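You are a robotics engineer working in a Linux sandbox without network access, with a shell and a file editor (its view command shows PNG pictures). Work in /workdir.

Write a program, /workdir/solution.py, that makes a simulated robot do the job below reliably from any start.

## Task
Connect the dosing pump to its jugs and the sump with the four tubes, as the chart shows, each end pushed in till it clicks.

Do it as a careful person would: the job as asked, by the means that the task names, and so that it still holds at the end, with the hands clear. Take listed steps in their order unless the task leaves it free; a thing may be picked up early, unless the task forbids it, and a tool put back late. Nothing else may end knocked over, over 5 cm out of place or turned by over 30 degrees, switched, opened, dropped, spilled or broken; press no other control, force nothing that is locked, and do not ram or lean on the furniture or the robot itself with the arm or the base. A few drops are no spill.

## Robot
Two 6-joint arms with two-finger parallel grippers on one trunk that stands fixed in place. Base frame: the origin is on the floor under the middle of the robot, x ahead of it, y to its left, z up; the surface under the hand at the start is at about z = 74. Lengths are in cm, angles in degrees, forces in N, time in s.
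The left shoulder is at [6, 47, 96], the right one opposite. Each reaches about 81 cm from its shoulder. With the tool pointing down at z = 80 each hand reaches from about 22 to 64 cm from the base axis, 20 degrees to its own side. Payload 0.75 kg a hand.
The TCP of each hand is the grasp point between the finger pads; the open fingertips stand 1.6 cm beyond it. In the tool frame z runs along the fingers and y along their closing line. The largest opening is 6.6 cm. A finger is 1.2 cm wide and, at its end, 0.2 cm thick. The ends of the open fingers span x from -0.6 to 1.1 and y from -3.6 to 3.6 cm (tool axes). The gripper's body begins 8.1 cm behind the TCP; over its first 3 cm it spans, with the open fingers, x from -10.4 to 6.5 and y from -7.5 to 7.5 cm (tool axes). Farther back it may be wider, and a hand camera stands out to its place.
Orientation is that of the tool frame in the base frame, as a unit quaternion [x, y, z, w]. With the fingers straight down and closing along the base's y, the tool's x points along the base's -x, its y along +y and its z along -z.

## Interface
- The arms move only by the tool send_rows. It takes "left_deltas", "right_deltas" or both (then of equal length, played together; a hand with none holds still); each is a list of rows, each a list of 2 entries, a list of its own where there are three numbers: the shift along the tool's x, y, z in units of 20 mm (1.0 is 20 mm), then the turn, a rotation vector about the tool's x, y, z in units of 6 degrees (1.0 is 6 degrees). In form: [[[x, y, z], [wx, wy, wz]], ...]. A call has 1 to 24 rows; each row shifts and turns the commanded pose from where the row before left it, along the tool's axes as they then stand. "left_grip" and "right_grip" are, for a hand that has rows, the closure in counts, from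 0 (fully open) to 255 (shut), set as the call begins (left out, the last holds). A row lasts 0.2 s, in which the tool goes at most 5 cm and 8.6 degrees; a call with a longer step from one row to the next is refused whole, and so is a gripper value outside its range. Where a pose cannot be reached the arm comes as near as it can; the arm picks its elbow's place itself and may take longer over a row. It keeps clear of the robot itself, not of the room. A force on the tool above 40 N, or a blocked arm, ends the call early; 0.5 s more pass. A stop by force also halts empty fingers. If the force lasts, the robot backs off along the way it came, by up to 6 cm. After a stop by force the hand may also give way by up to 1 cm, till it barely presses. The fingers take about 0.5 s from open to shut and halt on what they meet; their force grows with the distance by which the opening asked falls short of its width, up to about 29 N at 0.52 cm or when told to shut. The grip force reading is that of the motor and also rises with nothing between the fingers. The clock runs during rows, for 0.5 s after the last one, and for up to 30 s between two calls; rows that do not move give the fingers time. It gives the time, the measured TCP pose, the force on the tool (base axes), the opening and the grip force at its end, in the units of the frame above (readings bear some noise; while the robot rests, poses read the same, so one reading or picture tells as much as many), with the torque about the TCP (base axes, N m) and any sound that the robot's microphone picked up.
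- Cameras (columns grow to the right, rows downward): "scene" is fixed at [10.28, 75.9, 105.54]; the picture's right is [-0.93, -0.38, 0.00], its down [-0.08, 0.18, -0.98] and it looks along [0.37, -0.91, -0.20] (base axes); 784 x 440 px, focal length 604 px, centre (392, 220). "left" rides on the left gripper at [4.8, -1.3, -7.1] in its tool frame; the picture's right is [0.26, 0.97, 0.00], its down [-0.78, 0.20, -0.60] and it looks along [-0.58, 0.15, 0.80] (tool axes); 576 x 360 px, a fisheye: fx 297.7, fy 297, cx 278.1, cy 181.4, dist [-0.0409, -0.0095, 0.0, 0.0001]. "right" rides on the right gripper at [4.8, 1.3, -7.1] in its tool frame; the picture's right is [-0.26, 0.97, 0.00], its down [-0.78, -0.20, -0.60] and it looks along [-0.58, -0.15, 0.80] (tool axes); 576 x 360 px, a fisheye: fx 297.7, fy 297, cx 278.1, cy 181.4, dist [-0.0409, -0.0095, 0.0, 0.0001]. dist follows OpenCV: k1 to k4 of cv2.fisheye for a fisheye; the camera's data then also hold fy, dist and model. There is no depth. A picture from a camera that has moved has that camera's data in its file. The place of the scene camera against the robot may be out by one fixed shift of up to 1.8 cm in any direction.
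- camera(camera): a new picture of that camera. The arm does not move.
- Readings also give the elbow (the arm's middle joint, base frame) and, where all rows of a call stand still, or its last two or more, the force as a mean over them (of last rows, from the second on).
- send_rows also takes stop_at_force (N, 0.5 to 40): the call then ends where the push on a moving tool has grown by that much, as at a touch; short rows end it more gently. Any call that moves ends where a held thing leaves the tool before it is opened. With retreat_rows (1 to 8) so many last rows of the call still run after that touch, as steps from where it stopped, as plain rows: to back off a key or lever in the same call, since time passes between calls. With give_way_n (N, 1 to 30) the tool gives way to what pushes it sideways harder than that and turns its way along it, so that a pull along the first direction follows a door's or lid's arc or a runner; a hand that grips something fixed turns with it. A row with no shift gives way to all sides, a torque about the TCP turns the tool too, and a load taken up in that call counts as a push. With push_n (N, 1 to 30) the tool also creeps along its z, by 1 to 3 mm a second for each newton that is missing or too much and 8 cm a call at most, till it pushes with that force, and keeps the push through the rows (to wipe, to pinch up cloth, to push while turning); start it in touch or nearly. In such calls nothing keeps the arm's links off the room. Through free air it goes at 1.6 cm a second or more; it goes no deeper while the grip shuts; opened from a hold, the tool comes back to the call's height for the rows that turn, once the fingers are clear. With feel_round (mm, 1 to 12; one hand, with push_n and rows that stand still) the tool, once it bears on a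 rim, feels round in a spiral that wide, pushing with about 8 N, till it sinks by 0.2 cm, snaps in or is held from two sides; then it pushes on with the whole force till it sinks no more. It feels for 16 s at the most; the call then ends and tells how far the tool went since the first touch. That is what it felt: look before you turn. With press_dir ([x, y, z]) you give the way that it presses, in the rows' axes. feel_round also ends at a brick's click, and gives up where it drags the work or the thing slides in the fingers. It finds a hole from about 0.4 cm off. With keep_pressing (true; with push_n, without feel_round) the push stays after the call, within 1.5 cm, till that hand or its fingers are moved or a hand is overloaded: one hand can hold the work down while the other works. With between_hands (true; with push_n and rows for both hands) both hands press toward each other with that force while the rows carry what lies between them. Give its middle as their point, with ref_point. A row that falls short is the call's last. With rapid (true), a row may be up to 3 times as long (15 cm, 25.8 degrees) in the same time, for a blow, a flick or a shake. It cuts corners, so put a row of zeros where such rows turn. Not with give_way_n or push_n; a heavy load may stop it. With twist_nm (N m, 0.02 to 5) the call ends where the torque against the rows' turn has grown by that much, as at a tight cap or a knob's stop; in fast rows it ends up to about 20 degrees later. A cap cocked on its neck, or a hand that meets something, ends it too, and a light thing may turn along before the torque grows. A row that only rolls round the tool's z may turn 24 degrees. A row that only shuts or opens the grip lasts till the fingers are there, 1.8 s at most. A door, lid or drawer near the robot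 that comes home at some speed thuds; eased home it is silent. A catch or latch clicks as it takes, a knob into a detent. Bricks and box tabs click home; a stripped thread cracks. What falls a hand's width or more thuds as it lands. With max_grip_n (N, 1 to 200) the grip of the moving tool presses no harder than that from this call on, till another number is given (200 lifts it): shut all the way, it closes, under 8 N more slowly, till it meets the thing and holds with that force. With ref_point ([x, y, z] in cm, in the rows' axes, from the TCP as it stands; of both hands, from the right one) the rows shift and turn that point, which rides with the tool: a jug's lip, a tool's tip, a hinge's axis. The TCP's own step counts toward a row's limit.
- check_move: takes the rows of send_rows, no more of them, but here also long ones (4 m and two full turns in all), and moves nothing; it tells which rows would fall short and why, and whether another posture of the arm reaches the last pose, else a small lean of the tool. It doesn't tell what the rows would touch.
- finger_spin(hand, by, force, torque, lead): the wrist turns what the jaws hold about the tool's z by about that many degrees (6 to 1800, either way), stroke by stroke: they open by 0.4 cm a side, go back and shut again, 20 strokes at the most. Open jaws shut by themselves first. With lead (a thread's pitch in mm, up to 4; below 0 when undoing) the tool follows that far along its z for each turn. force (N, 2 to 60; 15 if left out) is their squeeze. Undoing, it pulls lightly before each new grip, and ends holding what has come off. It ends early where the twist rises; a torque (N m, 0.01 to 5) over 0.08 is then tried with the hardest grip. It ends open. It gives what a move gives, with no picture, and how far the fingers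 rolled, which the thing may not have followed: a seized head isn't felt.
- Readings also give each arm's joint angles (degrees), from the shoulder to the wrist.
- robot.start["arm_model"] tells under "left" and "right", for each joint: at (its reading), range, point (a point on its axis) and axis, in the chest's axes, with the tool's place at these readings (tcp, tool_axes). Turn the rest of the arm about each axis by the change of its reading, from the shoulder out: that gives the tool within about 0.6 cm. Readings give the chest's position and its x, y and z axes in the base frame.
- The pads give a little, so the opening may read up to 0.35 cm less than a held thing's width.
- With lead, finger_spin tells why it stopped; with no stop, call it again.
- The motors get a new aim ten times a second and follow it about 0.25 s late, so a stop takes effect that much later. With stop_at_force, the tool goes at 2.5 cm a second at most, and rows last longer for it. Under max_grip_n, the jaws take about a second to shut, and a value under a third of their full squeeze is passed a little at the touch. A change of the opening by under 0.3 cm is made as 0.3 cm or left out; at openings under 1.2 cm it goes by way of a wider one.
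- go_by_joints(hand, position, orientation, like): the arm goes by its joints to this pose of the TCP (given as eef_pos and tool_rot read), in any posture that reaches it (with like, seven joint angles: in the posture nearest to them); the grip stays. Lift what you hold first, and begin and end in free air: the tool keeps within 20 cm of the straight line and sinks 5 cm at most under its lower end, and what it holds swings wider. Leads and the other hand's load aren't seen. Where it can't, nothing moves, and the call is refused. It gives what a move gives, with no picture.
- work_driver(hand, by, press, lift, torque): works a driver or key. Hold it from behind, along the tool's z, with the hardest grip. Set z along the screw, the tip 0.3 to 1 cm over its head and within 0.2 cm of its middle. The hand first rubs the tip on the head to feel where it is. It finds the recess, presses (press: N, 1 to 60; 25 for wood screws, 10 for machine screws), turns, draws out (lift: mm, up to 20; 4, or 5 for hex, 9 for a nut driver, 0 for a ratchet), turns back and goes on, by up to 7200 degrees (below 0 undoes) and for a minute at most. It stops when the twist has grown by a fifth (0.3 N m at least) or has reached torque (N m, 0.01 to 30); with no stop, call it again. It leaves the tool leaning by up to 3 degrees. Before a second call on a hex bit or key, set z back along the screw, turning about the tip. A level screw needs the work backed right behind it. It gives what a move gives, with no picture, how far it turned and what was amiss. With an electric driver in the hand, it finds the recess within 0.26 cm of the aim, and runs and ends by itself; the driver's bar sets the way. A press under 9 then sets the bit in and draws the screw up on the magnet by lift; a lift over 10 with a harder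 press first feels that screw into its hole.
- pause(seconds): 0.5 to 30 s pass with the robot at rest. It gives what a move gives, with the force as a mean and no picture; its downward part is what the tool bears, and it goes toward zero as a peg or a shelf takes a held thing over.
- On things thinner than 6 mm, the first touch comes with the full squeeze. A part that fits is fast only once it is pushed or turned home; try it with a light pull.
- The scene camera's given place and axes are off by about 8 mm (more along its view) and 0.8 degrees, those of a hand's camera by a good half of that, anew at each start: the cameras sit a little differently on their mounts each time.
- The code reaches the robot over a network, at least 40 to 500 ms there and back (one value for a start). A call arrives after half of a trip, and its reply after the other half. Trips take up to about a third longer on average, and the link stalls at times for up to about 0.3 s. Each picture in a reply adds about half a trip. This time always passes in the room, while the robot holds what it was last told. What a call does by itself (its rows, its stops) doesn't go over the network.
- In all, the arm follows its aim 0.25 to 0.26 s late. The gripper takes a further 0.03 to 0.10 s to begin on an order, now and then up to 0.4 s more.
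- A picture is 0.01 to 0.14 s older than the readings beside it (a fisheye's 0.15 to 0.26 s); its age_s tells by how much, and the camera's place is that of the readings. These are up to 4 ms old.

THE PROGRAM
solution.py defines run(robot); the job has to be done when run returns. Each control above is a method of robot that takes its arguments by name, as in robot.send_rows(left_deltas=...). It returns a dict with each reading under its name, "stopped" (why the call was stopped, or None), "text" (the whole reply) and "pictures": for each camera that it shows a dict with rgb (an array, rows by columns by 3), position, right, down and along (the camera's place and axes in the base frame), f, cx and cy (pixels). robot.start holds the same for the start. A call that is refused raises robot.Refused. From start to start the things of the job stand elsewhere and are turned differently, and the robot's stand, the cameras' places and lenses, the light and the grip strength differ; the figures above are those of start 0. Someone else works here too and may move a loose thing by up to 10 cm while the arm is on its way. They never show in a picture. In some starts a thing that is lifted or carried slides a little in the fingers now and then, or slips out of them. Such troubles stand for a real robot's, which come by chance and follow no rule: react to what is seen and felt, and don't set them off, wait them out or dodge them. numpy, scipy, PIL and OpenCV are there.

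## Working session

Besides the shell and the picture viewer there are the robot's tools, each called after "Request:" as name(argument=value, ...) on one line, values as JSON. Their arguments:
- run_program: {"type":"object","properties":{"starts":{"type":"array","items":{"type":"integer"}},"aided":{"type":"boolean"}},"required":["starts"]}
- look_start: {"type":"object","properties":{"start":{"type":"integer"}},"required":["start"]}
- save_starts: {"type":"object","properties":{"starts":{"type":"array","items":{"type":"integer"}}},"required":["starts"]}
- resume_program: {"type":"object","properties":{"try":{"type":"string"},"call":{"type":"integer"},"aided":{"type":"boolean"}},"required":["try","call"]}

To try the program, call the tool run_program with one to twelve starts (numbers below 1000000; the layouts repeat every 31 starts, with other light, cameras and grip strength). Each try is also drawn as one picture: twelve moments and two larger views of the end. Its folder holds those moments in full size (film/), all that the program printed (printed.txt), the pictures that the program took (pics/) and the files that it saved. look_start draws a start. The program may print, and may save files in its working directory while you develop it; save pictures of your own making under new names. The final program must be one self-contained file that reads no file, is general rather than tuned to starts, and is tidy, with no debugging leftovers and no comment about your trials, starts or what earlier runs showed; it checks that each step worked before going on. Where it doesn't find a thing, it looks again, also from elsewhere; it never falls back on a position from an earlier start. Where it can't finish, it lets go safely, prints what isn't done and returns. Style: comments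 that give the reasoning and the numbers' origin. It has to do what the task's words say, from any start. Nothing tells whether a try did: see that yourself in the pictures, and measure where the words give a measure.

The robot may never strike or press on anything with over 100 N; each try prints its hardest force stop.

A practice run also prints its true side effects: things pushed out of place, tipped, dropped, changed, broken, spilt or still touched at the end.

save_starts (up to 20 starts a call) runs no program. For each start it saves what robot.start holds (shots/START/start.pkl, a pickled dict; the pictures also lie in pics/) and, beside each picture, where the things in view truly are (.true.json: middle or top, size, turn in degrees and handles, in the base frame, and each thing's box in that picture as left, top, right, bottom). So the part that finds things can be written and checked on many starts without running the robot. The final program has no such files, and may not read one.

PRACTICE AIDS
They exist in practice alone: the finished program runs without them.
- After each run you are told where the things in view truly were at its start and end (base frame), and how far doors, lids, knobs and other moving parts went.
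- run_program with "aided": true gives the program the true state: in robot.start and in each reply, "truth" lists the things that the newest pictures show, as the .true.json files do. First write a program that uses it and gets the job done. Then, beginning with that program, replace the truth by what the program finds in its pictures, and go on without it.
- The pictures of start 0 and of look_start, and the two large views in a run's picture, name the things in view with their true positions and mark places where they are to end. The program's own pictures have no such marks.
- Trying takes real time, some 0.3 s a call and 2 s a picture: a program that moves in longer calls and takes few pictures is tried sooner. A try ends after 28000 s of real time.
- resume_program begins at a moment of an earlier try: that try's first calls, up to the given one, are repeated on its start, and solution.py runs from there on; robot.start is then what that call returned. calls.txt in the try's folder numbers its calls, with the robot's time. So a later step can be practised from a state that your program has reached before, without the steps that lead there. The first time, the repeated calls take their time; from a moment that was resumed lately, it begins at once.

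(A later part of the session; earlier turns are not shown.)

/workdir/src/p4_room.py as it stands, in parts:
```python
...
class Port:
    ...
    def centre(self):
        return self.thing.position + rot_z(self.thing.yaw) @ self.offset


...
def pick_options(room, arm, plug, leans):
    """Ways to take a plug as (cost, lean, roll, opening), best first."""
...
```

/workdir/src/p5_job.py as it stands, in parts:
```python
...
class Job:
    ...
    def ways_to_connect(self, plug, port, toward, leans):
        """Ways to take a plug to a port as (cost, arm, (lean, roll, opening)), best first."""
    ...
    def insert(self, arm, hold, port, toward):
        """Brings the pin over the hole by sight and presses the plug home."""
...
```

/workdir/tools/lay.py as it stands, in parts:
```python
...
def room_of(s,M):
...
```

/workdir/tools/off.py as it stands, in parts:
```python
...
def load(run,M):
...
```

```bash
cd /workdir; cat src/p2_see.py src/p3_map.py
```

```text
from p1_arm import *  # PART

# ---------------------------------------------------------------------------------------
# Pictures
# ---------------------------------------------------------------------------------------

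COLOURS = ("red", "blue")
# The table top's colour ratios in white light; they give each camera's white balance.
TABLE_TINT = np.array([1.0, 0.885, 0.735])


def sample(image, pixels):
    """Bilinear look-up of any array of pixels; zero outside the picture."""
    flat = pixels.reshape(-1, 2).astype(np.float32)
    padded = np.vstack([flat, np.zeros((-len(flat) % 512, 2), np.float32)]).reshape(-1, 512, 2)
    values = cv2.remap(image, padded, None, cv2.INTER_LINEAR)
    return values.reshape((-1,) + image.shape[2:])[:len(flat)].reshape(pixels.shape[:-1] + image.shape[2:])


class Camera:
    """A hand's fisheye camera: its lens, its nominal mount and its white balance."""

    def __init__(self, arm):
        picture = arm.robot.start["pictures"][arm.hand]
        self.arm = arm
        self.focal = np.array([picture["f"], picture["fy"]])
        self.middle = np.array([picture["cx"], picture["cy"]])
        self.distortion = np.array(picture["dist"])
        u, _, v = np.linalg.svd(np.array([picture["right"], picture["down"], picture["along"]], float).T)
        self.mount_axes = arm.read_axes.T @ u @ v
        self.mount_position = arm.read_axes.T @ (np.array(picture["position"]) - arm.read_position)
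        self.gains = None

    def mount(self):
        """The calibrated place and axes of the camera in the tool frame."""
        errors = self.arm.errors
        return self.mount_position + errors[6:9], turn(errors[9:12]) @ self.mount_axes

    def stretch(self, angle):
        return 1 + np.polyval([*self.distortion[::-1], 0], angle ** 2)

    def project(self, local):
        radius = np.hypot(local[..., 0], local[..., 1]) + 1e-12
        angle = np.arctan2(radius, local[..., 2])
        return local[..., :2] * (angle * self.stretch(angle) / radius)[..., None] * self.focal + self.middle

    def unproject(self, pixels):
        flat = (pixels - self.middle) / self.focal
        radius = np.linalg.norm(flat, axis=-1) + 1e-12
        angle = radius
        for _ in range(8):
            angle = radius / self.stretch(angle)
        return np.concatenate([flat * (np.sin(angle) / radius)[..., None], np.cos(angle)[..., None]], -1)

    def look(self):
        return View(self, self.arm.robot.camera(camera=self.arm.hand)["pictures"][self.arm.hand]["rgb"])


class View:
    """One picture, the pose it was taken from, and maps of what its pixels look like."""

    def __init__(self, camera, rgb):
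        self.camera, self.q, self.plugs = camera, camera.arm.q.copy(), {}
        self.place()
        if camera.gains is None:
            # The strip between the robot and the things is mostly bare table.
            strip = np.array([[x, y, TABLE] for x in np.arange(26, 42, 0.5) for y in np.arange(-35, 35, 0.5)])
            seen = sample(rgb.astype(np.float32), self.project(strip))
            seen = seen[(seen[:, 0] > 90) & (seen.max(1) < 252)]
            camera.gains = TABLE_TINT / np.median(seen / seen[:, :1], 0) if len(seen) else np.ones(3)
        self.image = cv2.GaussianBlur(rgb.astype(np.float32), (0, 0), 0.6) * camera.gains.astype(np.float32)
        red, green, blue = np.moveaxis(self.image, -1, 0)
        self.tint = {"red": red - green, "blue": blue - red}
        self.coloured = {"red": ramp((red - green) / (red + 20), 0.2, 0.45),
                         "blue": ramp((blue - red) / (blue + 20), 0.08, 0.33)}
        self.white = ramp(blue / (red + 1), 0.78, 0.9) * ramp(green, 55, 90) * (1 - self.coloured["blue"])
        self.pale = self.image.min(2)

    def place(self):
        position, axes = self.camera.mount()
        self.centre, self.tool = self.camera.arm.pose(position, self.q)
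        self.axes = self.tool @ axes

    def in_tool_frame(self):
        """The same picture for things that ride with the hand."""
        view = copy.copy(self)
        view.centre, view.axes = self.camera.mount()
        return view

    def project(self, points):
        return self.camera.project((points - self.centre) @ self.axes)

    def rays(self, pixels):
        return self.camera.unproject(pixels) @ self.axes.T

    def on_plane(self, pixels, height):
        rays = self.rays(pixels)
        return self.centre + rays * ((height - self.centre[2]) / rays[..., 2])[..., None]

    def slopes(self, points):
        """Pixels per cm along x, y and z at these points."""
        pixels = self.project(points)
        return np.stack([(self.project(points + e * 0.01) - pixels) * 100 for e in np.eye(3)], -1)

    def normals(self, points, tangents, outward):
        """Picture directions square to the tangents of an edge, on its outward side."""
        slopes = self.slopes(points)
        normals = unit(np.einsum("nij,nj->ni", slopes, tangents)[:, ::-1] * [1, -1])
        return normals * np.sign(np.einsum("ni,nij,nj->n", normals, slopes, outward))[:, None], slopes


def find_edges(image, pixels, normals, reach):
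    """How far along each normal the image falls most steeply, and how steeply. In a colour
    image any change counts."""
    steps = np.arange(-np.ceil(reach) - 1, np.ceil(reach) + 1.01, 0.5)
    profile = sample(image, pixels[:, None] + steps[:, None] * normals[:, None])
    fall, steps = profile[:, :-2] - profile[:, 2:], steps[1:-1]
    if image.ndim == 3:
        fall = np.linalg.norm(fall, axis=-1) / np.sqrt(3)
    index = np.argmax(fall * np.exp(-0.5 * (steps / (1.2 * reach)) ** 2), 1).clip(1, len(steps) - 2)
    before, peak, after = (fall[np.arange(len(index)), index + k] for k in (-1, 0, 1))
    between = np.clip(0.5 * (before - after) / np.minimum(before - 2 * peak + after, -1e-6), -1, 1)
    inside = ((pixels > 3) & (pixels < np.array(image.shape[1::-1]) - 4)).all(1)
    return steps[index] + 0.5 * between, peak * inside


def robust_step(slopes, misses, weights, prior_slopes, prior_misses, scale):
    """A least-squares step in which misses far beyond scale count for little."""
    step = np.zeros(slopes.shape[1])
    for _ in range(5):
        w = weights / (1 + ((misses - slopes @ step) / scale) ** 2)
        step = np.linalg.solve(slopes.T @ (slopes * w[:, None]) + prior_slopes.T @ prior_slopes,
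                               slopes.T @ (w * misses) + prior_slopes.T @ prior_misses)
    return step


# ---------------------------------------------------------------------------------------
# Ports: flat rings round a hole, white on a jug's coloured lid, else coloured on black
# ---------------------------------------------------------------------------------------

RING_OUTER, RING_INNER = 1.1, 0.58
JUG_TOP, PUMP_TOP, SUMP_TOP = 84.5, 81.9, 84.55


def fit_ring(views, colour, on_jug, centre, spread, reaches=(3, 2, 1.5, 1.5)):
    """Fits both edges of a ring in one or more views; spread is how far the centre may move
    along x, y and z. Returns the centre and the share of edge points that agree."""
    angles = np.linspace(0, 2 * np.pi, 48, endpoint=False)
    radial = np.tile(np.column_stack([np.cos(angles), np.sin(angles), 0 * angles]), (2, 1))
    radii, outward = np.repeat([RING_OUTER, RING_INNER], 48), np.repeat([1, -1], 48)
    prior = np.diag(1 / np.r_[spread, 0.3])
    # The unknowns: the centre's shift and how many pixels blur widens the ring by.
    state = np.zeros(4)
    for reach in reaches:
        rows, misses, weights = [], [], []
        points = centre + state[:3] + radial * radii[:, None]
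        for view in views:
            normals, slopes = view.normals(points, np.cross(UP, radial), radial * outward[:, None])
            offset, steepness = find_edges(view.tint[colour] * (-1 if on_jug else 1), view.project(points),
                                           normals, reach)
            rows.append(np.column_stack([np.einsum("ni,nij->nj", normals, slopes), np.ones(96)]))
            misses.append(offset - state[3])
            weights.append(ramp(steepness / max(np.percentile(steepness, 80), 4), 0.2, 0.6))
        rows, misses, weights = map(np.concatenate, (rows, misses, weights))
        step = robust_step(rows, misses, weights / 0.6 ** 2, prior, -prior @ state, 0.3 * reach)
        state += step
    return centre + state[:3], np.mean((weights > 0.5) & (abs(misses - rows @ step) < 0.6))


def find_rings(view, low=(33, -56), high=(72, 50)):
    """All rings between two corners, as (colour, on a jug, centre). The picture is flattened
    onto a plane between the heights of the ports and matched against a ring."""
    scale, height = 8, (PUMP_TOP + JUG_TOP) / 2
    x, y = np.meshgrid(*(np.arange(a, b, 1 / scale) for a, b in zip(low, high)), indexing="ij")
    plane = np.stack([x, y, np.full_like(x, height)], -1)
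    pixels = view.project(plane).astype(np.float32)
    # Seen flatter than 20 degrees or from over 45 cm, a ring is only a few pixels thick.
    distance = np.linalg.norm(plane - view.centre, axis=-1)
    usable = (view.centre[2] - height > 0.34 * distance) & (distance < 45)
    radius = np.hypot(*np.mgrid[-12:13, -12:13]) / scale
    disc, ring = radius <= 1.5, (radius >= RING_INNER) & (radius <= RING_OUTER)
    around, core = disc & (radius > 1.27), (radius > 0.7) & (radius < 1.0)

    def mean(image, mask):
        return cv2.filter2D(image, -1, (mask / mask.sum()).astype(np.float32))

    light = cv2.remap(view.image.max(2), pixels, None, cv2.INTER_LINEAR)
    pale = cv2.remap(view.pale, pixels, None, cv2.INTER_LINEAR)
    looks_right = {True: mean(pale, core) > 1.3 * np.maximum(mean(pale, around), mean(pale, radius < 0.45)),
                   False: mean(light, around) < 1.1 * mean(light, core)}
    found = []
    for colour in COLOURS:
        tint = cv2.remap(np.maximum(view.tint[colour], 0), pixels, None, cv2.INTER_LINEAR)
        deviation = np.sqrt(np.maximum(mean(tint ** 2, disc) - mean(tint, disc) ** 2, 0) + 9)
        for on_jug in (True, False):
            pattern = ~ring & (radius > 0.4) if on_jug else ring
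            pattern = cv2.GaussianBlur(pattern.astype(np.float32), (0, 0), 1.1)
            pattern = (pattern - pattern[disc].mean()) * disc / pattern[disc].std() / disc.sum()
            score = cv2.filter2D(tint, -1, pattern) / deviation * usable * looks_right[on_jug]
            for i, j in zip(*np.nonzero((score > 0.55) & (score >= cv2.dilate(score, np.ones((13, 13)))))):
                centre, share = fit_ring([view], colour, on_jug, plane[i, j], (3, 3, 3))
                if share > 0.6:
                    found.append((colour, on_jug, centre))
    return found


# ---------------------------------------------------------------------------------------
# Plugs: a metal pin, a white body with a coloured band, a white tail and the tube
# ---------------------------------------------------------------------------------------

# Places along the plug's axis from the middle of its band, and radii, measured in close-ups.
PIN_TIP, BODY_FRONT, BAND_HALF, TAIL_END = 2.72, 1.75, 0.29, -1.48
BODY_RADIUS, TAIL_RADIUS, PIN_RADIUS = 0.75, 0.41, 0.245


class Plug:
    """A plug's colour, the middle of its band and the way its pin points."""

    def __init__(self, colour, centre, axis, score=1.0):
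        self.colour, self.centre, self.axis, self.score = colour, centre, axis, score

    def at(self, along):
        return self.centre + self.axis * along

    def moved(self, position, axes):
        return Plug(self.colour, position + axes @ self.centre, axes @ self.axis, self.score)


def rest_height(dip):
    """The band's height over the table when the plug dips by this angle, on its body or pin."""
    return max(BODY_RADIUS * np.cos(dip) + (BODY_FRONT - 0.15) * np.sin(dip),
               PIN_RADIUS + (PIN_TIP - PIN_RADIUS) * np.sin(dip))


def find_plugs(view, colour, dips=(0,), floor=TABLE, near=None, least=0.4):
    """Plugs resting on a floor, best first. Each coloured pixel beside a white one is tried as
    the band, with every heading and dip (degrees), against the look of a plug."""
    coloured = view.coloured[colour]
    rows, columns = np.nonzero((coloured > 0.35) & (cv2.dilate(view.white, np.ones((15, 15))) > 0.6))
    pixels = np.column_stack([columns, rows]).astype(float)
    pixels = pixels[view.rays(pixels)[:, 2] < -0.4]
    spots = view.on_plane(pixels, floor + 1.4)
    keep = (spots[:, 0] > 15) & (spots[:, 0] < 75) & (abs(spots[:, 1]) < 60)
    if near is not None:
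        keep &= np.linalg.norm((spots - near[0])[:, :2], axis=1) < near[1]
    if not keep.any():
        return []
    pixels = pixels[keep][np.unique(np.round(spots[keep, :2] / 0.17), axis=0, return_index=True)[1]]

    def patch(places, angles, radius):
        return [(s, radius * np.sin(np.radians(a)), radius * np.cos(np.radians(a)) - BODY_RADIUS)
                for s in places for a in angles]

    parts = [patch([0], [-45, -20, 0, 20, 45], 0.75), patch([0.7, 1.05, 1.4], [-40, 0, 40], 0.75),
             patch([-0.5], [-25, 0, 25], 0.68) + patch([-1.05], [0], 0.35), patch([-1.9, -2.3], [0], 0.2),
             patch([0, 0.6, 1.2], [-90, 90], 1.15)]
    ends, template = np.cumsum([len(part) for part in parts])[:-1], np.concatenate(parts)
    looks = np.dstack([coloured, view.white]).astype(np.float32)
    best = [(0.0, None, None)] * len(pixels)
    for dip in np.radians(dips):
        height = floor + rest_height(dip)
        spots = view.on_plane(pixels, height + 0.6)
        toward, slopes = unit(view.centre - spots), view.slopes(spots)
        for angle in range(0, 360, 10):
            axis = heading(angle) * np.cos(dip) - UP * np.sin(dip)
            facing = unit(toward - np.outer(toward @ axis, axis))
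            frame = slopes @ np.stack([np.broadcast_to(axis, facing.shape), np.cross(axis, facing), facing], -1)
            seen = sample(looks, pixels[:, None] + template @ frame.transpose(0, 2, 1))
            band, body, tail, tube, beside = (part.mean(1) for part in np.split(seen, ends, 1))
            score = (band[:, 0] * body[:, 1] ** 1.5 * (0.25 + 0.75 * tail[:, 1]) * (1 - tail[:, 0])
                     * (0.4 + 0.6 * tube[:, 0]) * (1 - 0.8 * beside.sum(1).clip(0, 1)))
            for i in np.nonzero(score > least)[0]:
                if score[i] > best[i][0]:
                    ray = spots[i] - BODY_RADIUS * facing[i] - view.centre
                    best[i] = score[i], view.centre + ray * (height - view.centre[2]) / ray[2], axis
    plugs = []
    for score, centre, axis in sorted((b for b in best if b[0]), key=lambda b: -b[0]):
        if all(np.linalg.norm(view.project(centre) - view.project(p.centre))
               > 1.2 * view.camera.focal[0] / np.linalg.norm(centre - view.centre) for p in plugs):
            plugs.append(Plug(colour, centre, axis, score))
    return plugs


def plug_edges(view, plug):
    """The plug's edges as a view sees them: for each kind the map that falls across them,
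    their points, tangents and outward directions."""
    axis, toward = plug.axis, view.centre - plug.centre
    level = toward - (toward @ axis) * axis
    facing = unit(level)
    side = np.cross(axis, facing)

    def arcs(along, radius, span, count, sense):
        angles = np.radians(np.linspace(-span, span, count))[:, None]
        return (plug.at(along) + radius * (facing * np.cos(angles) + side * np.sin(angles)),
                side * np.cos(angles) - facing * np.sin(angles), np.tile(axis * sense, (count, 1)))

    def flanks(first, last, radius, count):
        cosine = radius / np.linalg.norm(level)
        sense = np.repeat([1, -1], count)[:, None]
        along = np.tile(np.linspace(first, last, count), 2)[:, None]
        return (plug.at(along) + radius * (facing * cosine + side * sense * np.sqrt(1 - cosine ** 2)),
                np.tile(axis, (2 * count, 1)), side * sense)

    ball = plug.at(PIN_TIP - PIN_RADIUS)
    sight = unit(view.centre - ball)
    ahead = unit(axis - (axis @ sight) * sight)
    angles = np.radians([-40, -20, 0, 20, 40])[:, None]
    rim = ahead * np.cos(angles) + np.cross(sight, ahead) * np.sin(angles)
    tint = view.tint[plug.colour]
    return [(tint, *arcs(BAND_HALF, BODY_RADIUS, 60, 11, 1)),
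            (tint, *arcs(-BAND_HALF, BODY_RADIUS, 60, 11, -1)),
            (tint, *flanks(-0.15, 0.15, BODY_RADIUS, 3)),
            (view.pale, *flanks(0.45, 1.45, BODY_RADIUS, 9)),
            (tint, *arcs(TAIL_END, TAIL_RADIUS, 22, 4, 1)),
            (view.image, *flanks(-1.35, -1.0, TAIL_RADIUS, 4)),
            (view.image, *flanks(2.05, 2.4, PIN_RADIUS, 4)),
            (view.image, ball + PIN_RADIUS * rim, np.cross(sight, rim), rim)]


def fit_plug(views, plug, up, spread, reaches=(4, 3, 2, 1.5, 1.5)):
    """Fits a plug's edges in one or more views. spread says how far it may shift (cm) along
    its axis, sideways and along `up`, and swing (degrees) sideways and along `up`. The score
    of the result is the share of edge points that agree."""
    sideways = unit(np.cross(up, plug.axis))
    frame = np.column_stack([plug.axis, sideways, np.cross(plug.axis, sideways)])
    prior = np.diag(1 / np.r_[spread[:3], np.radians(spread[3:]), 0.3, 0.3])
    # The unknowns: shift, swing, and how many pixels blur widens the band and the body by.
    state = np.zeros(7)

    def fitted():
        return Plug(plug.colour, plug.centre + frame @ state[:3], unit(frame @ np.r_[1, state[3:5]]))

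    for reach in reaches:
        rows, misses, weights, now = [], [], [], fitted()
        for view in views:
            for kind, (image, points, tangents, outward) in enumerate(plug_edges(view, now)):
                normals, slopes = view.normals(points, tangents, outward)
                offset, steepness = find_edges(image, view.project(points), normals, reach)
                shift = np.einsum("ni,nij->nj", normals, slopes)
                swing = np.cross(points - now.centre, shift) @ np.column_stack([frame[:, 2], -frame[:, 1]])
                blur = np.tile([image is view.tint[plug.colour], image is view.pale], (len(points), 1))
                rows.append(np.column_stack([shift @ frame, swing, blur]))
                misses.append(offset - blur @ state[5:])
                weights.append(ramp(steepness, 2, 8))
        rows, misses, weights = map(np.concatenate, (rows, misses, weights))
        step = robust_step(rows, misses, weights / 0.7 ** 2, prior, -prior @ state, 0.35 * reach)
        state += step
    result = fitted()
    result.score = np.mean((weights > 0.5) & (abs(misses - rows @ step) < 0.9))
    return result


from p2_see import *  # PART

# ---------------------------------------------------------------------------------------
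# Calibration: the rings and plugs, seen from many poses, show each arm's errors
# ---------------------------------------------------------------------------------------

# Expected sizes of Arm.errors: the hand lies 2 to 6 degrees from its reading, mostly through
# the wrist joints, and a camera sits about 4 mm and half a degree off on its mount.
ERROR_SPREAD = np.r_[np.radians([1.0, 0.7, 0.7, 3.0, 2.0, 2.0]), [0.4] * 3, np.radians([0.4] * 3), [0.3] * 3]


class Mark:
    """A ring or a lying plug as a point in the room, with the pixels at which views saw it."""

    def __init__(self, kind, colour, centre, height, height_spread, view, axis=None):
        self.kind, self.colour, self.axis = kind, colour, axis
        self.height, self.height_spread = height, height_spread
        self.sightings = [(view, view.project(centre))]
        self.centre = view.on_plane(self.sightings[0][1], height)


def find_marks(view):
    marks = []
    for colour, on_jug, centre in find_rings(view):
        kind, height, spread = ("jug", JUG_TOP, 0.05) if on_jug else ("port", (PUMP_TOP + SUMP_TOP) / 2, 1.5)
        marks.append(Mark(kind, colour, centre, height, spread, view))
    for colour in COLOURS:
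        for plug in find_plugs(view, colour):
            plug = fit_plug([view], plug, UP, (1, 1, 0.01, 15, 1), (2, 1.5, 1.5))
            if plug.score > 0.55:
                marks.append(Mark("plug", colour, plug.centre, TABLE + BODY_RADIUS, 0.1, view, plug.axis))
    return marks


class Calibration:
    """A bundle adjustment of both arms' errors and all marks, grown view by view."""

    def __init__(self, arms, freedom=1.0):
        self.arms, self.views, self.marks = list(arms), [], []
        self.prior = np.concatenate([arm.errors for arm in self.arms])
        self.spread = np.tile(ERROR_SPREAD, 2) * freedom
        self.covariance = np.diag(self.spread ** 2)

    def linearise(self, view, indices):
        """Where marks should appear in a view, how that changes with the unknowns, and how
        many pixels a sighting may be off: a third of a pixel and half a millimetre."""
        arm = view.camera.arm
        points = np.array([self.marks[i].centre for i in indices])
        slopes = view.slopes(points)
        motion = np.zeros((6, 15))
        motion[:, :6] = jacobian(arm.hand, view.q + arm.errors[:6], view.camera.mount()[0])
        motion[:3, 6:9], motion[3:, 9:12], motion[:3, 12:] = view.tool, view.tool, np.eye(3)
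        rows = np.zeros((len(points), 2, 30 + 3 * len(self.marks)))
        first = 15 * self.arms.index(arm)
        for row, index, point, slope in zip(rows, indices, points, slopes):
            row[:, first:first + 15] = -slope @ (motion[:3] + np.cross(motion[3:].T, point - view.centre).T)
            row[:, 30 + 3 * index:33 + 3 * index] = slope
        noise = np.hypot(0.35, 0.05 * view.camera.focal[0] / np.linalg.norm(points - view.centre, axis=1))
        return view.project(points), rows, noise * [1.5 if self.marks[i].kind == "plug" else 1 for i in indices]

    def match(self, view, seen):
        """Pairs new sightings with known marks. Like things lie closer together than the pose
        is known at first, so whole sets of pairs are weighed: each pair in turn starts a set,
        and every pair taken narrows down where the others must be."""
        pairs = [(i, j) for i, new in enumerate(seen) for j, old in enumerate(self.marks)
                 if (new.kind, new.colour) == (old.kind, old.colour)
                 and (new.axis is None or new.axis @ old.axis > 0.9)
                 and np.linalg.norm(new.centre - old.centre) < 9]
        if not pairs:
            return {}
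        expected, rows, noise = self.linearise(view, [j for _, j in pairs])
        rows = rows.reshape(2 * len(pairs), -1)
        all_misses = (np.array([seen[i].sightings[0][1] for i, _ in pairs]) - expected).ravel()
        all_spread = rows @ self.covariance @ rows.T + np.diag(np.repeat(1.5 * noise, 2) ** 2)
        best = 0, {}
        for k in range(len(pairs)):
            misses, spread, total, chosen = all_misses, all_spread, 0, {}

            def gain(n):
                # Log odds against a new mark, which could turn up anywhere in 300 x 300 pixels.
                part, miss = spread[2 * n:2 * n + 2, 2 * n:2 * n + 2], misses[2 * n:2 * n + 2]
                return np.log(300 ** 2 / (2 * np.pi * np.sqrt(np.linalg.det(part)))) - miss @ np.linalg.solve(part, miss) / 2

            while k is not None:
                total += gain(k)
                chosen[pairs[k][0]] = pairs[k][1]
                part = slice(2 * k, 2 * k + 2)
                pull = spread[:, part] @ np.linalg.inv(spread[part, part])
                misses, spread = misses - pull @ misses[part], spread - pull @ spread[part]
                gains = {n: gain(n) for n, (i, j) in enumerate(pairs) if i not in chosen and j not in chosen.values()}
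                k = max(gains, key=gains.get) if gains and max(gains.values()) > 0 else None
            if total > best[0]:
                best = total, chosen
        return best[1]

    def add(self, view):
        view.place()
        seen = find_marks(view)
        chosen = self.match(view, seen)
        for i, mark in enumerate(seen):
            if i in chosen:
                self.marks[chosen[i]].sightings += mark.sightings
            else:
                self.marks.append(mark)
        self.views.append(view)
        self.solve()

    def solve(self):
        """Returns the median miss of the sightings, in units of their noise."""
        for _ in range(3):
            size = 30 + 3 * len(self.marks)
            weight = np.r_[self.spread, [s for m in self.marks for s in (30, 30, m.height_spread)]] ** -2.0
            away = np.r_[np.concatenate([arm.errors for arm in self.arms]) - self.prior,
                         [s for m in self.marks for s in (0, 0, m.centre[2] - m.height)]]
            matrix, right, sizes = np.diag(weight), -weight * away, [0.0]
            for view in self.views:
                seen = [(i, pixel) for i, m in enumerate(self.marks) for v, pixel in m.sightings if v is view]
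                if seen:
                    expected, rows, noise = self.linearise(view, [i for i, _ in seen])
                    misses = np.array([pixel for _, pixel in seen]) - expected
                    sizes += list(np.linalg.norm(misses, axis=1) / noise)
                    trust = np.repeat(1 / (noise ** 2 + (misses ** 2).sum(1) / 9), 2)
                    rows = rows.reshape(-1, size)
                    matrix += rows.T @ (rows * trust[:, None])
                    right += rows.T @ (trust * misses.ravel())
            self.covariance = np.linalg.inv(matrix)
            step = self.covariance @ right
            for arm, change in zip(self.arms, step[:30].reshape(2, 15)):
                arm.errors = arm.errors + change
            for mark, change in zip(self.marks, step[30:].reshape(-1, 3)):
                mark.centre = mark.centre + change
            for view in self.views:
                view.place()
        return np.median(sizes)

    def finish(self):
        """Once the heights tell the pump's rings from the sump's, those heights are known exactly."""
        for mark in self.marks:
            if mark.kind == "port" and len(mark.sightings) > 1:
                mark.kind, mark.height = min(("pump", PUMP_TOP), ("sump", SUMP_TOP),
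                                             key=lambda top: abs(top[1] - mark.centre[2]))
                mark.height_spread = 0.05
        self.solve()
        return self.solve()
```

```bash
cd /workdir; cat tools/dbg.py tools/notes.py tools/trk.py tools/ov.py tools/lay.py; ls runs | tail -20; ls runs/021_start13 | head -30
```

```text
import numpy as np,pickle,traceback,time,cv2
np.set_printoptions(precision=2,suppress=True,linewidth=220)
REC=None;F=None;NOTES=[]
def fmt(x):
    if isinstance(x,(float,np.floating)): return '%.2f'%x
    if isinstance(x,(list,tuple)): return '('+' '.join(map(fmt,x))+')'
    if isinstance(x,np.ndarray): return '['+' '.join('%.2f'%v for v in x.ravel())+']'
    return str(x)
def truth():
    for n,k,r in REC.log[::-1]:
        if r.get('truth'): return r['truth']
    return []
def note(*a,plug=None,port=None):
    if REC is None: return
    s='%d %s'%(len(REC.log)-1,' '.join(map(fmt,a)))
    if plug is not None:
        P=[np.array(t['centre']) for t in truth() if 'plug' in t['name']]
        if P: c=plug.at(.6);s+=' err'+fmt(c-min(P,key=lambda p:np.linalg.norm(p-c)))
    NOTES.append((len(REC.log)-1,a,None if plug is None else (plug.colour,plug.centre,plug.axis)))
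    F.write(s+'\n');F.flush()
class Rec:
    def __init__(s,robot):
        s.robot=robot;s.start=robot.start;s.Refused=robot.Refused;s.log=[('start',{},dict(robot.start))]
    def __getattr__(s,name):
        def f(**k):
            r=getattr(s.robot,name)(**k);s.log.append((name,k,dict(r)));return r
        return f
def harness(M,robot):
    global REC,F
    REC=Rec(robot);F=open('notes.txt','w');jobs=[];init=M.Job.__init__
    def new(self,r): jobs.append(self);init(self,r)
    M.Job.__init__=new
    t=time.time()
    try: M.run(REC)
    except Exception as e:
        note('EXC',traceback.format_exc());print('EXC',len(REC.log),repr(e)[:200])
    finally:
        j=jobs[0]
        pickle.dump(REC.log,open('log.pkl','wb'))
        pickle.dump(dict(errors={a.hand:a.errors for a in j.arms},notes=NOTES,things=[(t.position,t.yaw) for t in j.room.things]),open('state.pkl','wb'))
        print('calls',len(REC.log),'taken',sum(p.taken for t in j.room.things for p in t.ports),'t %.0f cpu %.0f'%(time.time()-t,time.process_time()))
"""nt.py RUN [from] [to]: compact notes"""
import sys,glob,re
for run in sys.argv[1].split(','):
  lo=int(sys.argv[2]) if len(sys.argv)>2 else 0;hi=int(sys.argv[3]) if len(sys.argv)>3 else 9999
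  out=[];pr=[];print('##',run)
  for l in open(glob.glob(f'/workdir/runs/{run}*')[0]+'/notes.txt'):
    w=l.split()
    if not w or not w[0].isdigit(): continue
    if not lo<=int(w[0])<=hi: continue
    if w[1]=='press':
        m=re.findall(r'-?\d+\.\d+',l);pr.append('%s:%s%s'%(w[2],m[2].replace('-0',''),'!' if 'snap' in l else ''));xy=m[:2];continue
    if pr: print('   press',' '.join(pr),'xy',*xy);pr=[]
    if w[1] in('survey','pick','closed','ring','EXC') and len(sys.argv)<4: continue
    if w[1]=='hold' and float(w[3])<.7: continue
    if w[1]=='new?' and w[2]=='()': continue
    print(re.sub(r'(?<![0-9])0\.','.',l.strip()[:170]))
"""trk.py RUN colour first last: true plug places call by call (only changes)"""
from off import *
L=pickle.load(open(glob.glob(f'/workdir/runs/{sys.argv[1]}*')[0]+'/log.pkl','rb'));last={}
for i in range(int(sys.argv[3]),min(len(L),int(sys.argv[4])+1)):
    n,k,r=L[i];o=[]
    for t in r.get('truth') or []:
        if t['name'].startswith(sys.argv[2]):
            key=(t['name'],)+tuple(np.round(np.array(t['centre'])*1.5))
            if key not in last and i>int(sys.argv[3]): o.append('%s %s'%(t['centre'],t.get('tilt','tube '+str(t.get('corners')))))
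            last[key]=1
    if o: print(i,n[:4],len(k.get('left_deltas',k.get('right_deltas',[]))),' | '.join(o))
"""ov.py RUN calls cols scale [crop]: hand pictures at these call numbers, with the noted plug fit"""
from off import *
import p2_see as M,cv2
from mont import mont
def loadc(run,M):
    A,C,V,T=load(run,M);S=pickle.load(open(glob.glob(f'/workdir/runs/{run}*')[0]+'/state.pkl','rb'))
    for h in A: A[h].errors=S['errors'][h]
    for v in V: v.place()
    return A,C,{v.call:v for v in V},S
def draw(v,plugs,k,crop):
    x0,y0,x1,y1=crop;im=cv2.resize(v.rgb[y0:y1,x0:x1,::-1],None,fx=k,fy=k,interpolation=cv2.INTER_CUBIC)
    for p in plugs:
        for e in M.plug_edges(v,p):
            for u in (v.project(e[1])-[x0,y0]+.5)*k: cv2.circle(im,(int(u[0]),int(u[1])),1,(0,255,0),-1)
    cv2.putText(im,str(v.call),(30,14),0,.5,(0,255,255),1);return im
if __name__=='__main__':
    A,C,V,S=loadc(sys.argv[1],M);k=float(sys.argv[4]);crop=eval(sys.argv[5]) if len(sys.argv)>5 else (0,0,576,360)
    cs=eval(sys.argv[2])
    mont([draw(V[c],[M.Plug(*n[2]) for n in S['notes'] if n[0]==c and n[2]],k,crop) for c in cs if c in V],'/workdir/v/a.png',int(sys.argv[3]),1)
from off import *
import json
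def layout(s,M):
    st=pickle.load(open(f'/workdir/shots/{s}/start.pkl','rb'));T={}
    for f in glob.glob(f'/workdir/shots/{s}/**/*.true.json',recursive=True):
        d=json.load(open(f));d=d if isinstance(d,list) else d.get('things',d)
        for t in d: T[t['name'],tuple(t['centre'])]=t
    return st,list(T.values())
if __name__=='__main__':
    for s in range(31):
        st,T=layout(s,None);print(s,len(T),end=' | ')
    print([t for t in T if 'chart' in t['name'] or 'sump' in t['name'] or 'pump' in t['name']])
def room_of(s,M):
    st,T=layout(s,M);room=M.Room();rb=Stub(st);A={h:M.Arm(rb,h) for h in M.SIDE}
    for t in T:
        for th in room.things:
            if th.name.split()[0] in t['name']: th.position=np.r_[t['centre'][:2],th.top];th.yaw=np.radians((t['yaw']+180)%180-90)
    for col in M.COLOURS:
        ends=[(np.array(t['corners'][i]),k) for k,t in enumerate(T) if t['name']==col+' dosing tube' for i in (0,-1)]
        for t in T:
            if t['name']==col+' tube plug' and ends:
                c=np.array(t['centre']);e,k=min(ends,key=lambda e:abs(np.linalg.norm(e[0]-c)-2.1));ax=M.unit((c-e)*[1,1,0])
                p=M.Plug(col,np.r_[(c-.6*ax)[:2],74.75],ax);p.tube=k;room.plugs.append(p)
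    return room,A
014_start0
015_start0
016_start0
017_start0
018_start32
018_start36
018_start37
018_start44
018_start46
018_start54
018_start57
018_start58
019_start19
019_start4
020_start19
020_start4
021_start13
021_start19
021_start27
021_start4
calls.txt
film
film.png
log.pkl
notes.txt
pics
printed.txt
solution.py
state.pkl
```

View /workdir/runs/021_start19/film.png

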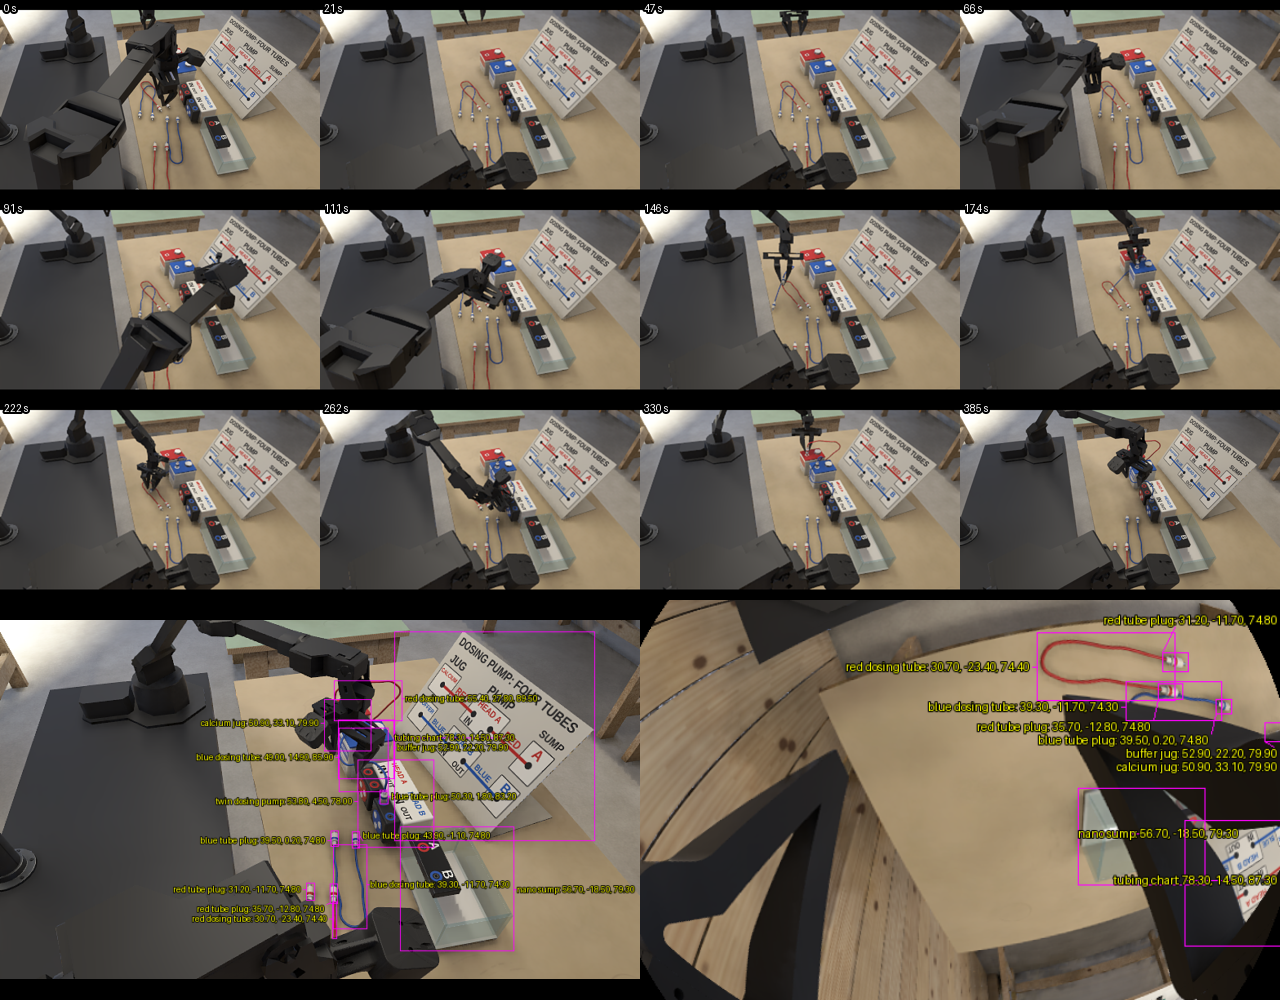

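```bash
cd /workdir; python tools/notes.py 021_start19,021_start13; cat tools/off.py; ls runs/021_start19/film; cat runs/021_start19/printed.txt | tail -20
```

```text
## 021_start19
50 way buffer jug .15 left (40 0 3.20) True [33.30 3.29 74.72] [-.16 -.99 -.00]
63 held [-.35 -.01 .75] [.77 .00 .64] (.77 .79) err[-.24 -.05 -.15]
65 hanging [30.37 5.99 107.00] [31.80 11.80 75.48] [-.24 -.97 -.06]
66 insert buffer jug left -90
79 at 0 [-.11 -.03 -.09] [-.01 -.00 -1.00]
   press 4:.31 6:.41 8:.52 11:.62 14:.94 17:-1.10! xy 0.02 -0.08
93 new? (([36.18 18.75 75.42] [-.71 -.60 -.36] .85))
93 way pump B in 1.31 left (33 10 3.20) True [36.18 18.75 75.42] [-.71 -.60 -.36]
107 held [-.34 -.01 .84] [.85 -.01 .52] (.77 .76) err[-.39 -.05 -.08]
107 insert pump B in left 10
119 at 0 [-.04 -.01 -.04] [-.01 .01 -1.00]
   press 4:.26 6:.44 8:.53 11:.58 14:.63 17:.69 20:-1.18! xy 0.02 -0.02
130 way calcium jug .29 left (40 0 3.20) True [41.37 8.18 74.72] [.35 -.94 -.00]
143 held [-.40 -.03 .67] [.77 .02 .64] (.79 .80) err[-.24 .05 -.07]
145 hanging [38.73 9.29 107.00] [37.27 15.10 75.48] [.24 -.97 -.07]
146 insert calcium jug left -100
159 at 0 [.03 .09 -.13] [-.01 -.00 -1.00]
   press 4:.33 6:.48 8:.55 11:.64 14:-1.05! xy 0.07 0.04
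186 TROUBLE the red plug is not to be found
## 021_start13
50 way buffer jug .01 left (40 0 3.20) True [39.92 6.06 74.70] [.10 -.99 -.00]
63 held [-.26 .05 .75] [.80 .01 .61] (.80 .82) err[.27 .40 -.22]
65 hanging [38.20 -2.05 107.00] [38.25 3.95 75.48] [-.01 -1.00 -.03]
66 insert buffer jug left -70
79 at 0 [-.03 -.03 -.05] [-.00 .00 -1.00]
   press 4:.20 6:.20 8:.20 xy 0.04 0.03
91 at -.15 [-.01 .15 -.04] [.02 -.00 -1.00]
   press 4:.13 6:.14 8:.14 xy 0.06 0.01
103 at .15 [-.03 -.09 -.10] [.03 -.01 -1.00]
   press 4:.36 6:.50 8:.55 11:.60 14:.69 17:.75 20:-1.11! xy 0.05 0.01
119 new? (([44.35 11.09 75.81] [-.47 -.63 -.62] .76))
119 way pump B in 1.09 left (40 10 3.20) True [44.35 11.09 75.81] [-.47 -.63 -.62]
132 held [-.35 -.01 .86] [.77 .01 .64] (.56 .56) err[.21 .43 -.02]
132 insert pump B in left -10
144 at 0 [.05 -.04 -.06] [-.01 .01 -1.00]
   press 4:.33 6:.47 8:.53 11:.55 14:.62 17:.91! xy 0.08 -0.03
154 way calcium jug 1.18 left (33 0 3.20) True [44.93 2.85 74.70] [.17 -.98 .00]
167 held [-.24 .03 .72] [.84 .01 .54] (.77 .77) err[.31 .48 -.14]
169 hanging [39.75 9.60 107.00] [39.41 15.58 75.48] [.06 -1.00 -.05]
170 insert calcium jug left -90
183 at 0 [-.04 -.06 -.20] [-.01 -.00 -1.00]
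   press 4:.33 6:.48 8:.52 11:.60 14:.65 17:-1.06! xy 0.02 -0.04
197 new? (([50.80 18.02 74.91] [-.20 -.97 -.17] .82))
197 TROUBLE no red plug can be taken
import sys,pickle,glob;sys.path.insert(0,'/workdir/src');sys.path.insert(0,'/workdir/tools')
import numpy as np
np.set_printoptions(precision=2,suppress=True,linewidth=200)
class Stub:
    def __init__(s,start): s.start=start
def load(run,M):
    L=pickle.load(open(glob.glob(f'/workdir/runs/{run}*')[0]+'/log.pkl','rb'))
    rb=Stub(L[0][2]);A={h:M.Arm(rb,h) for h in M.SIDE};C={h:M.Camera(A[h]) for h in A};V=[];T={}
    for i,(n,k,r) in enumerate(L):
        if n=='camera':
            h=k['camera']
            if h=='scene': continue
            v=M.View(C[h],r['pictures'][h]['rgb']);v.rgb=r['pictures'][h]['rgb'];v.call=i;v.truth=r.get('truth');V.append(v)
        elif 'left_eef_pos' in r:
            for h in A: A[h].read(r)
        for t in r.get('truth') or []: T.setdefault((t['name'],tuple(t['centre'])),t)
    return A,C,V,list(T.values())
def ports(T):
    P={}
    for t in T:
        n=t['name'];c=np.array(t['centre'])
        if 'yaw' not in t: continue
        a=np.radians(t['yaw']+90);f=lambda x,y,z:np.array([c[0]+x*np.cos(a)-y*np.sin(a),c[1]+x*np.sin(a)+y*np.cos(a),z])
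        if 'jug' in n: P[n[:3]]=f(-3,0,84.5)
        if 'pump' in n: P.update(Ai=f(-3.6,6.9,81.9),Ao=f(-3.6,2.7,81.9),Bi=f(-3.6,-2.7,81.9),Bo=f(-3.6,-6.9,81.9))
        if 'sump' in n: P.update(SA=f(-4.5,5.2,84.55),SB=f(-4.5,-1.2,84.55))
    return P
00_0s.png
01_21s.png
02_47s.png
03_66s.png
04_91s.png
05_111s.png
06_146s.png
07_174s.png
08_222s.png
09_262s.png
10_330s.png
11_385s.png
EXC 187 Trouble('the red plug is not to be found')
calls 187 taken 3 t 459 cpu 15
```

```bash
cd /workdir; cat > /tmp/a.py <<'E'
import sys;sys.path.insert(0,'/workdir/tools')
from off import *
L=pickle.load(open('/workdir/runs/021_start19/log.pkl','rb'))
for i in (0,65,66,93,129,160,186):
    n,k,r=L[i];print(i,n,list(r['pictures']) if r.get('pictures') else None)
    for t in r.get('truth') or []:
        if 'dosing tube' in t['name'] and t['centre'][1]>-5: print('   ',t)
E
python /tmp/a.py
cat > tools/t11.py <<'E'
from lay import *
import p5_job as M
for s in range(31):
    room,A=room_of(s,M);j=M.Job.__new__(M.Job);j.room=room;j.arms=list(A.values());j.left,j.right=j.arms
    x,y,_=room.pump.position
    out=[]
    for side,ports in ((1,(room.calcium.ports[0],room.buffer.ports[0])),(-1,room.sump.ports)):
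        prs=[(sorted((p for p in room.plugs if p.colour==pt.colour and p.axis[1]*side<0),key=lambda p:p.centre[0]),pt) for pt in ports]
        for pr,pt in sorted(prs,key=lambda a:a[0][0].centre[0] if a[0] else 99):
            if len(pr)<2: out.append('??');continue
            w=[(c[0],c[2]) for p in pr for c in j.ways_to_connect(p,pt,None,(40,33,47))]
            d=[o for p in pr for a in j.arms for o in M.pick_options(room,a,p,(40,30,20,10,0,-10))]
            out.append('%s x%.0f y%.0f '%(pt.colour[0],pr[0].centre[0],pr[0].centre[1])+('%.1f'%min(w)[0] if w else 'D%.1f/%d/%d'%min(d)[:3] if d else 'NONE'))
            room.plugs=[p for p in room.plugs if p not in pr]
    print(s,' | '.join(out))
E
cd tools; time python t11.py
```

```text
0 start ['scene', 'right', 'left']
    {'name': 'red dosing tube', 'centre': [36.5, 18.1, 74.7], 'corners': [[41.3, 9.5, 74.8], [36.3, 25.9, 74.8], [32.5, 25.1, 74.7], [37.1, 8.4, 74.9]], 'top_z': 74.9}
    {'name': 'blue dosing tube', 'centre': [34.1, 15.0, 74.4], 'corners': [[38.1, 21.7, 74.2], [34.9, 23.0, 74.2], [28.8, 7.0, 74.8], [33.9, 4.6, 74.8]], 'top_z': 74.8}
65 send_rows None
    {'name': 'red dosing tube', 'centre': [37.0, 18.4, 74.4], 'corners': [[41.4, 9.5, 74.8], [37.0, 26.1, 74.2], [33.2, 25.5, 74.2], [37.5, 8.8, 74.8]], 'top_z': 74.8}
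    {'name': 'blue dosing tube', 'centre': [33.2, 14.2, 93.3], 'corners': [[37.3, 17.5, 93.6], [36.8, 17.7, 91.5], [28.2, 11.2, 77.5], [31.2, 7.6, 107.2]], 'top_z': 107.2}
66 send_rows None
    {'name': 'red dosing tube', 'centre': [37.0, 18.4, 74.4], 'corners': [[41.4, 9.5, 74.8], [37.0, 26.1, 74.2], [33.2, 25.5, 74.2], [37.5, 8.8, 74.8]], 'top_z': 74.8}
    {'name': 'blue dosing tube', 'centre': [33.5, 17.1, 85.6], 'corners': [[38.3, 22.6, 86.6], [36.4, 23.8, 84.6], [27.2, 11.9, 76.3], [31.2, 7.4, 93.3]], 'top_z': 93.3}
93 camera ['left']
    {'name': 'red dosing tube', 'centre': [37.1, 18.4, 74.4], 'corners': [[41.4, 9.5, 74.8], [37.1, 26.1, 74.2], [33.2, 25.5, 74.2], [37.7, 8.9, 74.8]], 'top_z': 74.8}
    {'name': 'blue dosing tube', 'centre': [49.4, 24.6, 82.4], 'corners': [[55.7, 25.3, 86.2], [54.8, 28.6, 81.2], [37.5, 19.5, 75.9], [37.5, 19.5, 75.9]], 'top_z': 90.7}
129 send_rows None
    {'name': 'red dosing tube', 'centre': [37.1, 18.4, 74.4], 'corners': [[41.4, 9.5, 74.8], [37.1, 26.1, 74.2], [33.2, 25.5, 74.2], [37.7, 8.8, 74.8]], 'top_z': 74.8}
    {'name': 'blue dosing tube', 'centre': [49.5, 14.9, 86.5], 'corners': [[52.6, 23.0, 88.2], [48.2, 22.1, 85.1], [50.4, 1.7, 85.0], [50.5, 1.8, 86.7]], 'top_z': 90.5}
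160 send_rows None
    {'name': 'red dosing tube', 'centre': [55.6, 27.8, 89.6], 'corners': [[61.8, 24.9, 92.7], [48.1, 32.9, 88.9], [48.1, 32.9, 88.3], [61.7, 24.8, 93.3]], 'top_z': 95.6}
    {'name': 'blue dosing tube', 'centre': [49.0, 14.9, 85.9], 'corners': [[52.0, 22.9, 88.5], [47.3, 21.7, 84.8], [50.3, 1.9, 85.0], [50.3, 1.9, 85.0]], 'top_z': 90.5}
186 camera ['left']
    {'name': 'red dosing tube', 'centre': [55.4, 27.8, 89.5], 'corners': [[61.5, 25.0, 92.2], [48.0, 32.9, 88.2], [48.0, 32.9, 87.6], [61.4, 24.9, 93.4]], 'top_z': 95.6}
    {'name': 'blue dosing tube', 'centre': [49.0, 14.9, 85.9], 'corners': [[52.0, 22.9, 88.5], [47.3, 21.7, 84.8], [50.3, 1.9, 85.0], [50.3, 1.9, 85.0]], 'top_z': 90.5}
0 b x29 y9 0.0 | r x30 y-5 0.0 | r x27 y-23 0.0 | b x38 y-21 D0.2/-10/0
1 b x34 y-1 0.0 | r x42 y3 0.0 | r x33 y-17 0.0 | b x46 y-16 NONE
2 b x29 y10 0.0 | r x40 y-3 0.3 | r x29 y-26 0.0 | b x41 y-17 1.6Traceback (most recent call last):
  File "/workdir/tools/t11.py", line 11, in <module>
    w=[(c[0],c[2]) for p in pr for c in j.ways_to_connect(p,pt,None,(40,33,47))]
                                        ~~~~~~~~~~~~~~~~~^^^^^^^^^^^^^^^^^^^^^^
  File "/workdir/src/p5_job.py", line 281, in ways_to_connect
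    puts = picks and insert_options(self.room, arm, ideal_hold(plug.colour, lean), port, toward)
                     ~~~~~~~~~~~~~~^^^^^^^^^^^^^^^^^^^^^^^^^^^^^^^^^^^^^^^^^^^^^^^^^^^^^^^^^^^^^
  File "/workdir/src/p4_room.py", line 241, in insert_options
    place = port.centre - UP * SEATED_DEPTH
            ^^^^^^^^^^^
  File "/workdir/src/p4_room.py", line 17, in centre
    return self.thing.position + rot_z(self.thing.yaw) @ self.offset
           ~~~~~~~~~~~~~~~~~~~~^~~~~~~~~~~~~~~~~~~~~~~~~~~~~~~~~~~~~
TypeError: unsupported operand type(s) for +: 'NoneType' and 'float'

real	0m3.550s
user	0m3.641s
sys	0m0.055s
```

```bash
cd /workdir; sed -i 's/^    x,y,_=room.pump.position/    if any(t.position is None for t in room.things): print(s,"missing",[t.name for t in room.things if t.position is None]);continue/' tools/t11.py; cd tools; time python t11.py
```

```text
0 b x29 y9 0.0 | r x30 y-5 0.0 | r x27 y-23 0.0 | b x38 y-21 D0.2/-10/0
1 b x34 y-1 0.0 | r x42 y3 0.0 | r x33 y-17 0.0 | b x46 y-16 NONE
2 b x29 y10 0.0 | r x40 y-3 0.3 | r x29 y-26 0.0 | b x41 y-17 1.6
3 missing ['sump']
4 r x24 y7 0.0 | b x28 y22 0.0 | b x34 y-5 0.4 | ??
5 b x23 y2 0.4 | r x26 y-13 0.0 | r x22 y-34 0.0 | b x30 y-25 0.5
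6 b x31 y-5 0.3 | r x33 y-15 1.3 | r x30 y-29 0.0 | b x41 y-18 1.0
7 missing ['calcium jug']
8 b x33 y11 0.7 | r x35 y-16 0.0 | ?? | b x43 y-16 D0.2/-10/0
9 b x29 y-4 0.2 | r x35 y-15 D0.0/30/0 | r x30 y-16 0.0 | ??
10 r x24 y-20 0.0 | b x27 y4 1.5 | b x38 y-15 0.5 | ??
11 b x23 y-1 1.0 | r x26 y-11 0.3 | b x35 y-25 0.0 | ??
12 missing ['calcium jug']
13 b x35 y6 0.0 | r x45 y2 0.4 | r x31 y-11 0.0 | b x35 y-2 0.0
14 r x34 y-10 0.3 | b x39 y-4 D0.0/0/0 | r x30 y-23 0.0 | b x37 y-17 0.0
15 ?? | ?? | r x32 y-17 0.0 | b x34 y18 1.0
16 b x30 y4 0.0 | r x32 y-12 1.5 | b x41 y-8 D0.2/-10/0 | ??
17 b x29 y11 0.0 | r x42 y16 2.8 | b x40 y-6 D0.2/-10/0 | r x42 y1 D0.2/-10/0
18 r x31 y-8 1.2 | b x33 y12 0.0 | b x40 y-9 1.9 | ??
19 ?? | r x37 y7 0.1 | b x29 y5 0.1 | r x32 y-12 0.0
20 missing ['calcium jug']
21 b x38 y4 0.0 | r x41 y10 0.0 | r x30 y-3 0.0 | ??
22 ?? | r x41 y5 D0.2/-10/0 | r x31 y-12 0.0 | b x32 y18 0.0
23 r x26 y-4 0.0 | b x28 y18 0.0 | b x35 y-2 3.2 | ??
24 r x29 y-25 0.0 | b x40 y-5 D0.0/0/0 | b x39 y-24 0.0 | ??
25 r x29 y-19 0.0 | b x32 y9 0.0 | b x39 y-9 D0.2/-10/0 | ??
26 r x30 y-14 0.2 | b x32 y-4 0.0 | ?? | ??
27 b x26 y3 0.0 | r x38 y-4 0.1 | r x27 y-22 0.0 | ??
28 b x29 y9 0.0 | r x40 y1 D0.1/0/0 | r x32 y-22 0.0 | b x35 y-9 0.0
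29 b x37 y15 0.0 | r x40 y4 D0.0/0/0 | r x38 y-16 0.0 | b x38 y-5 0.0
30 b x26 y3 0.4 | ?? | r x25 y-10 0.0 | ??
real	0m29.624s
user	0m29.496s
sys	0m0.141s
```

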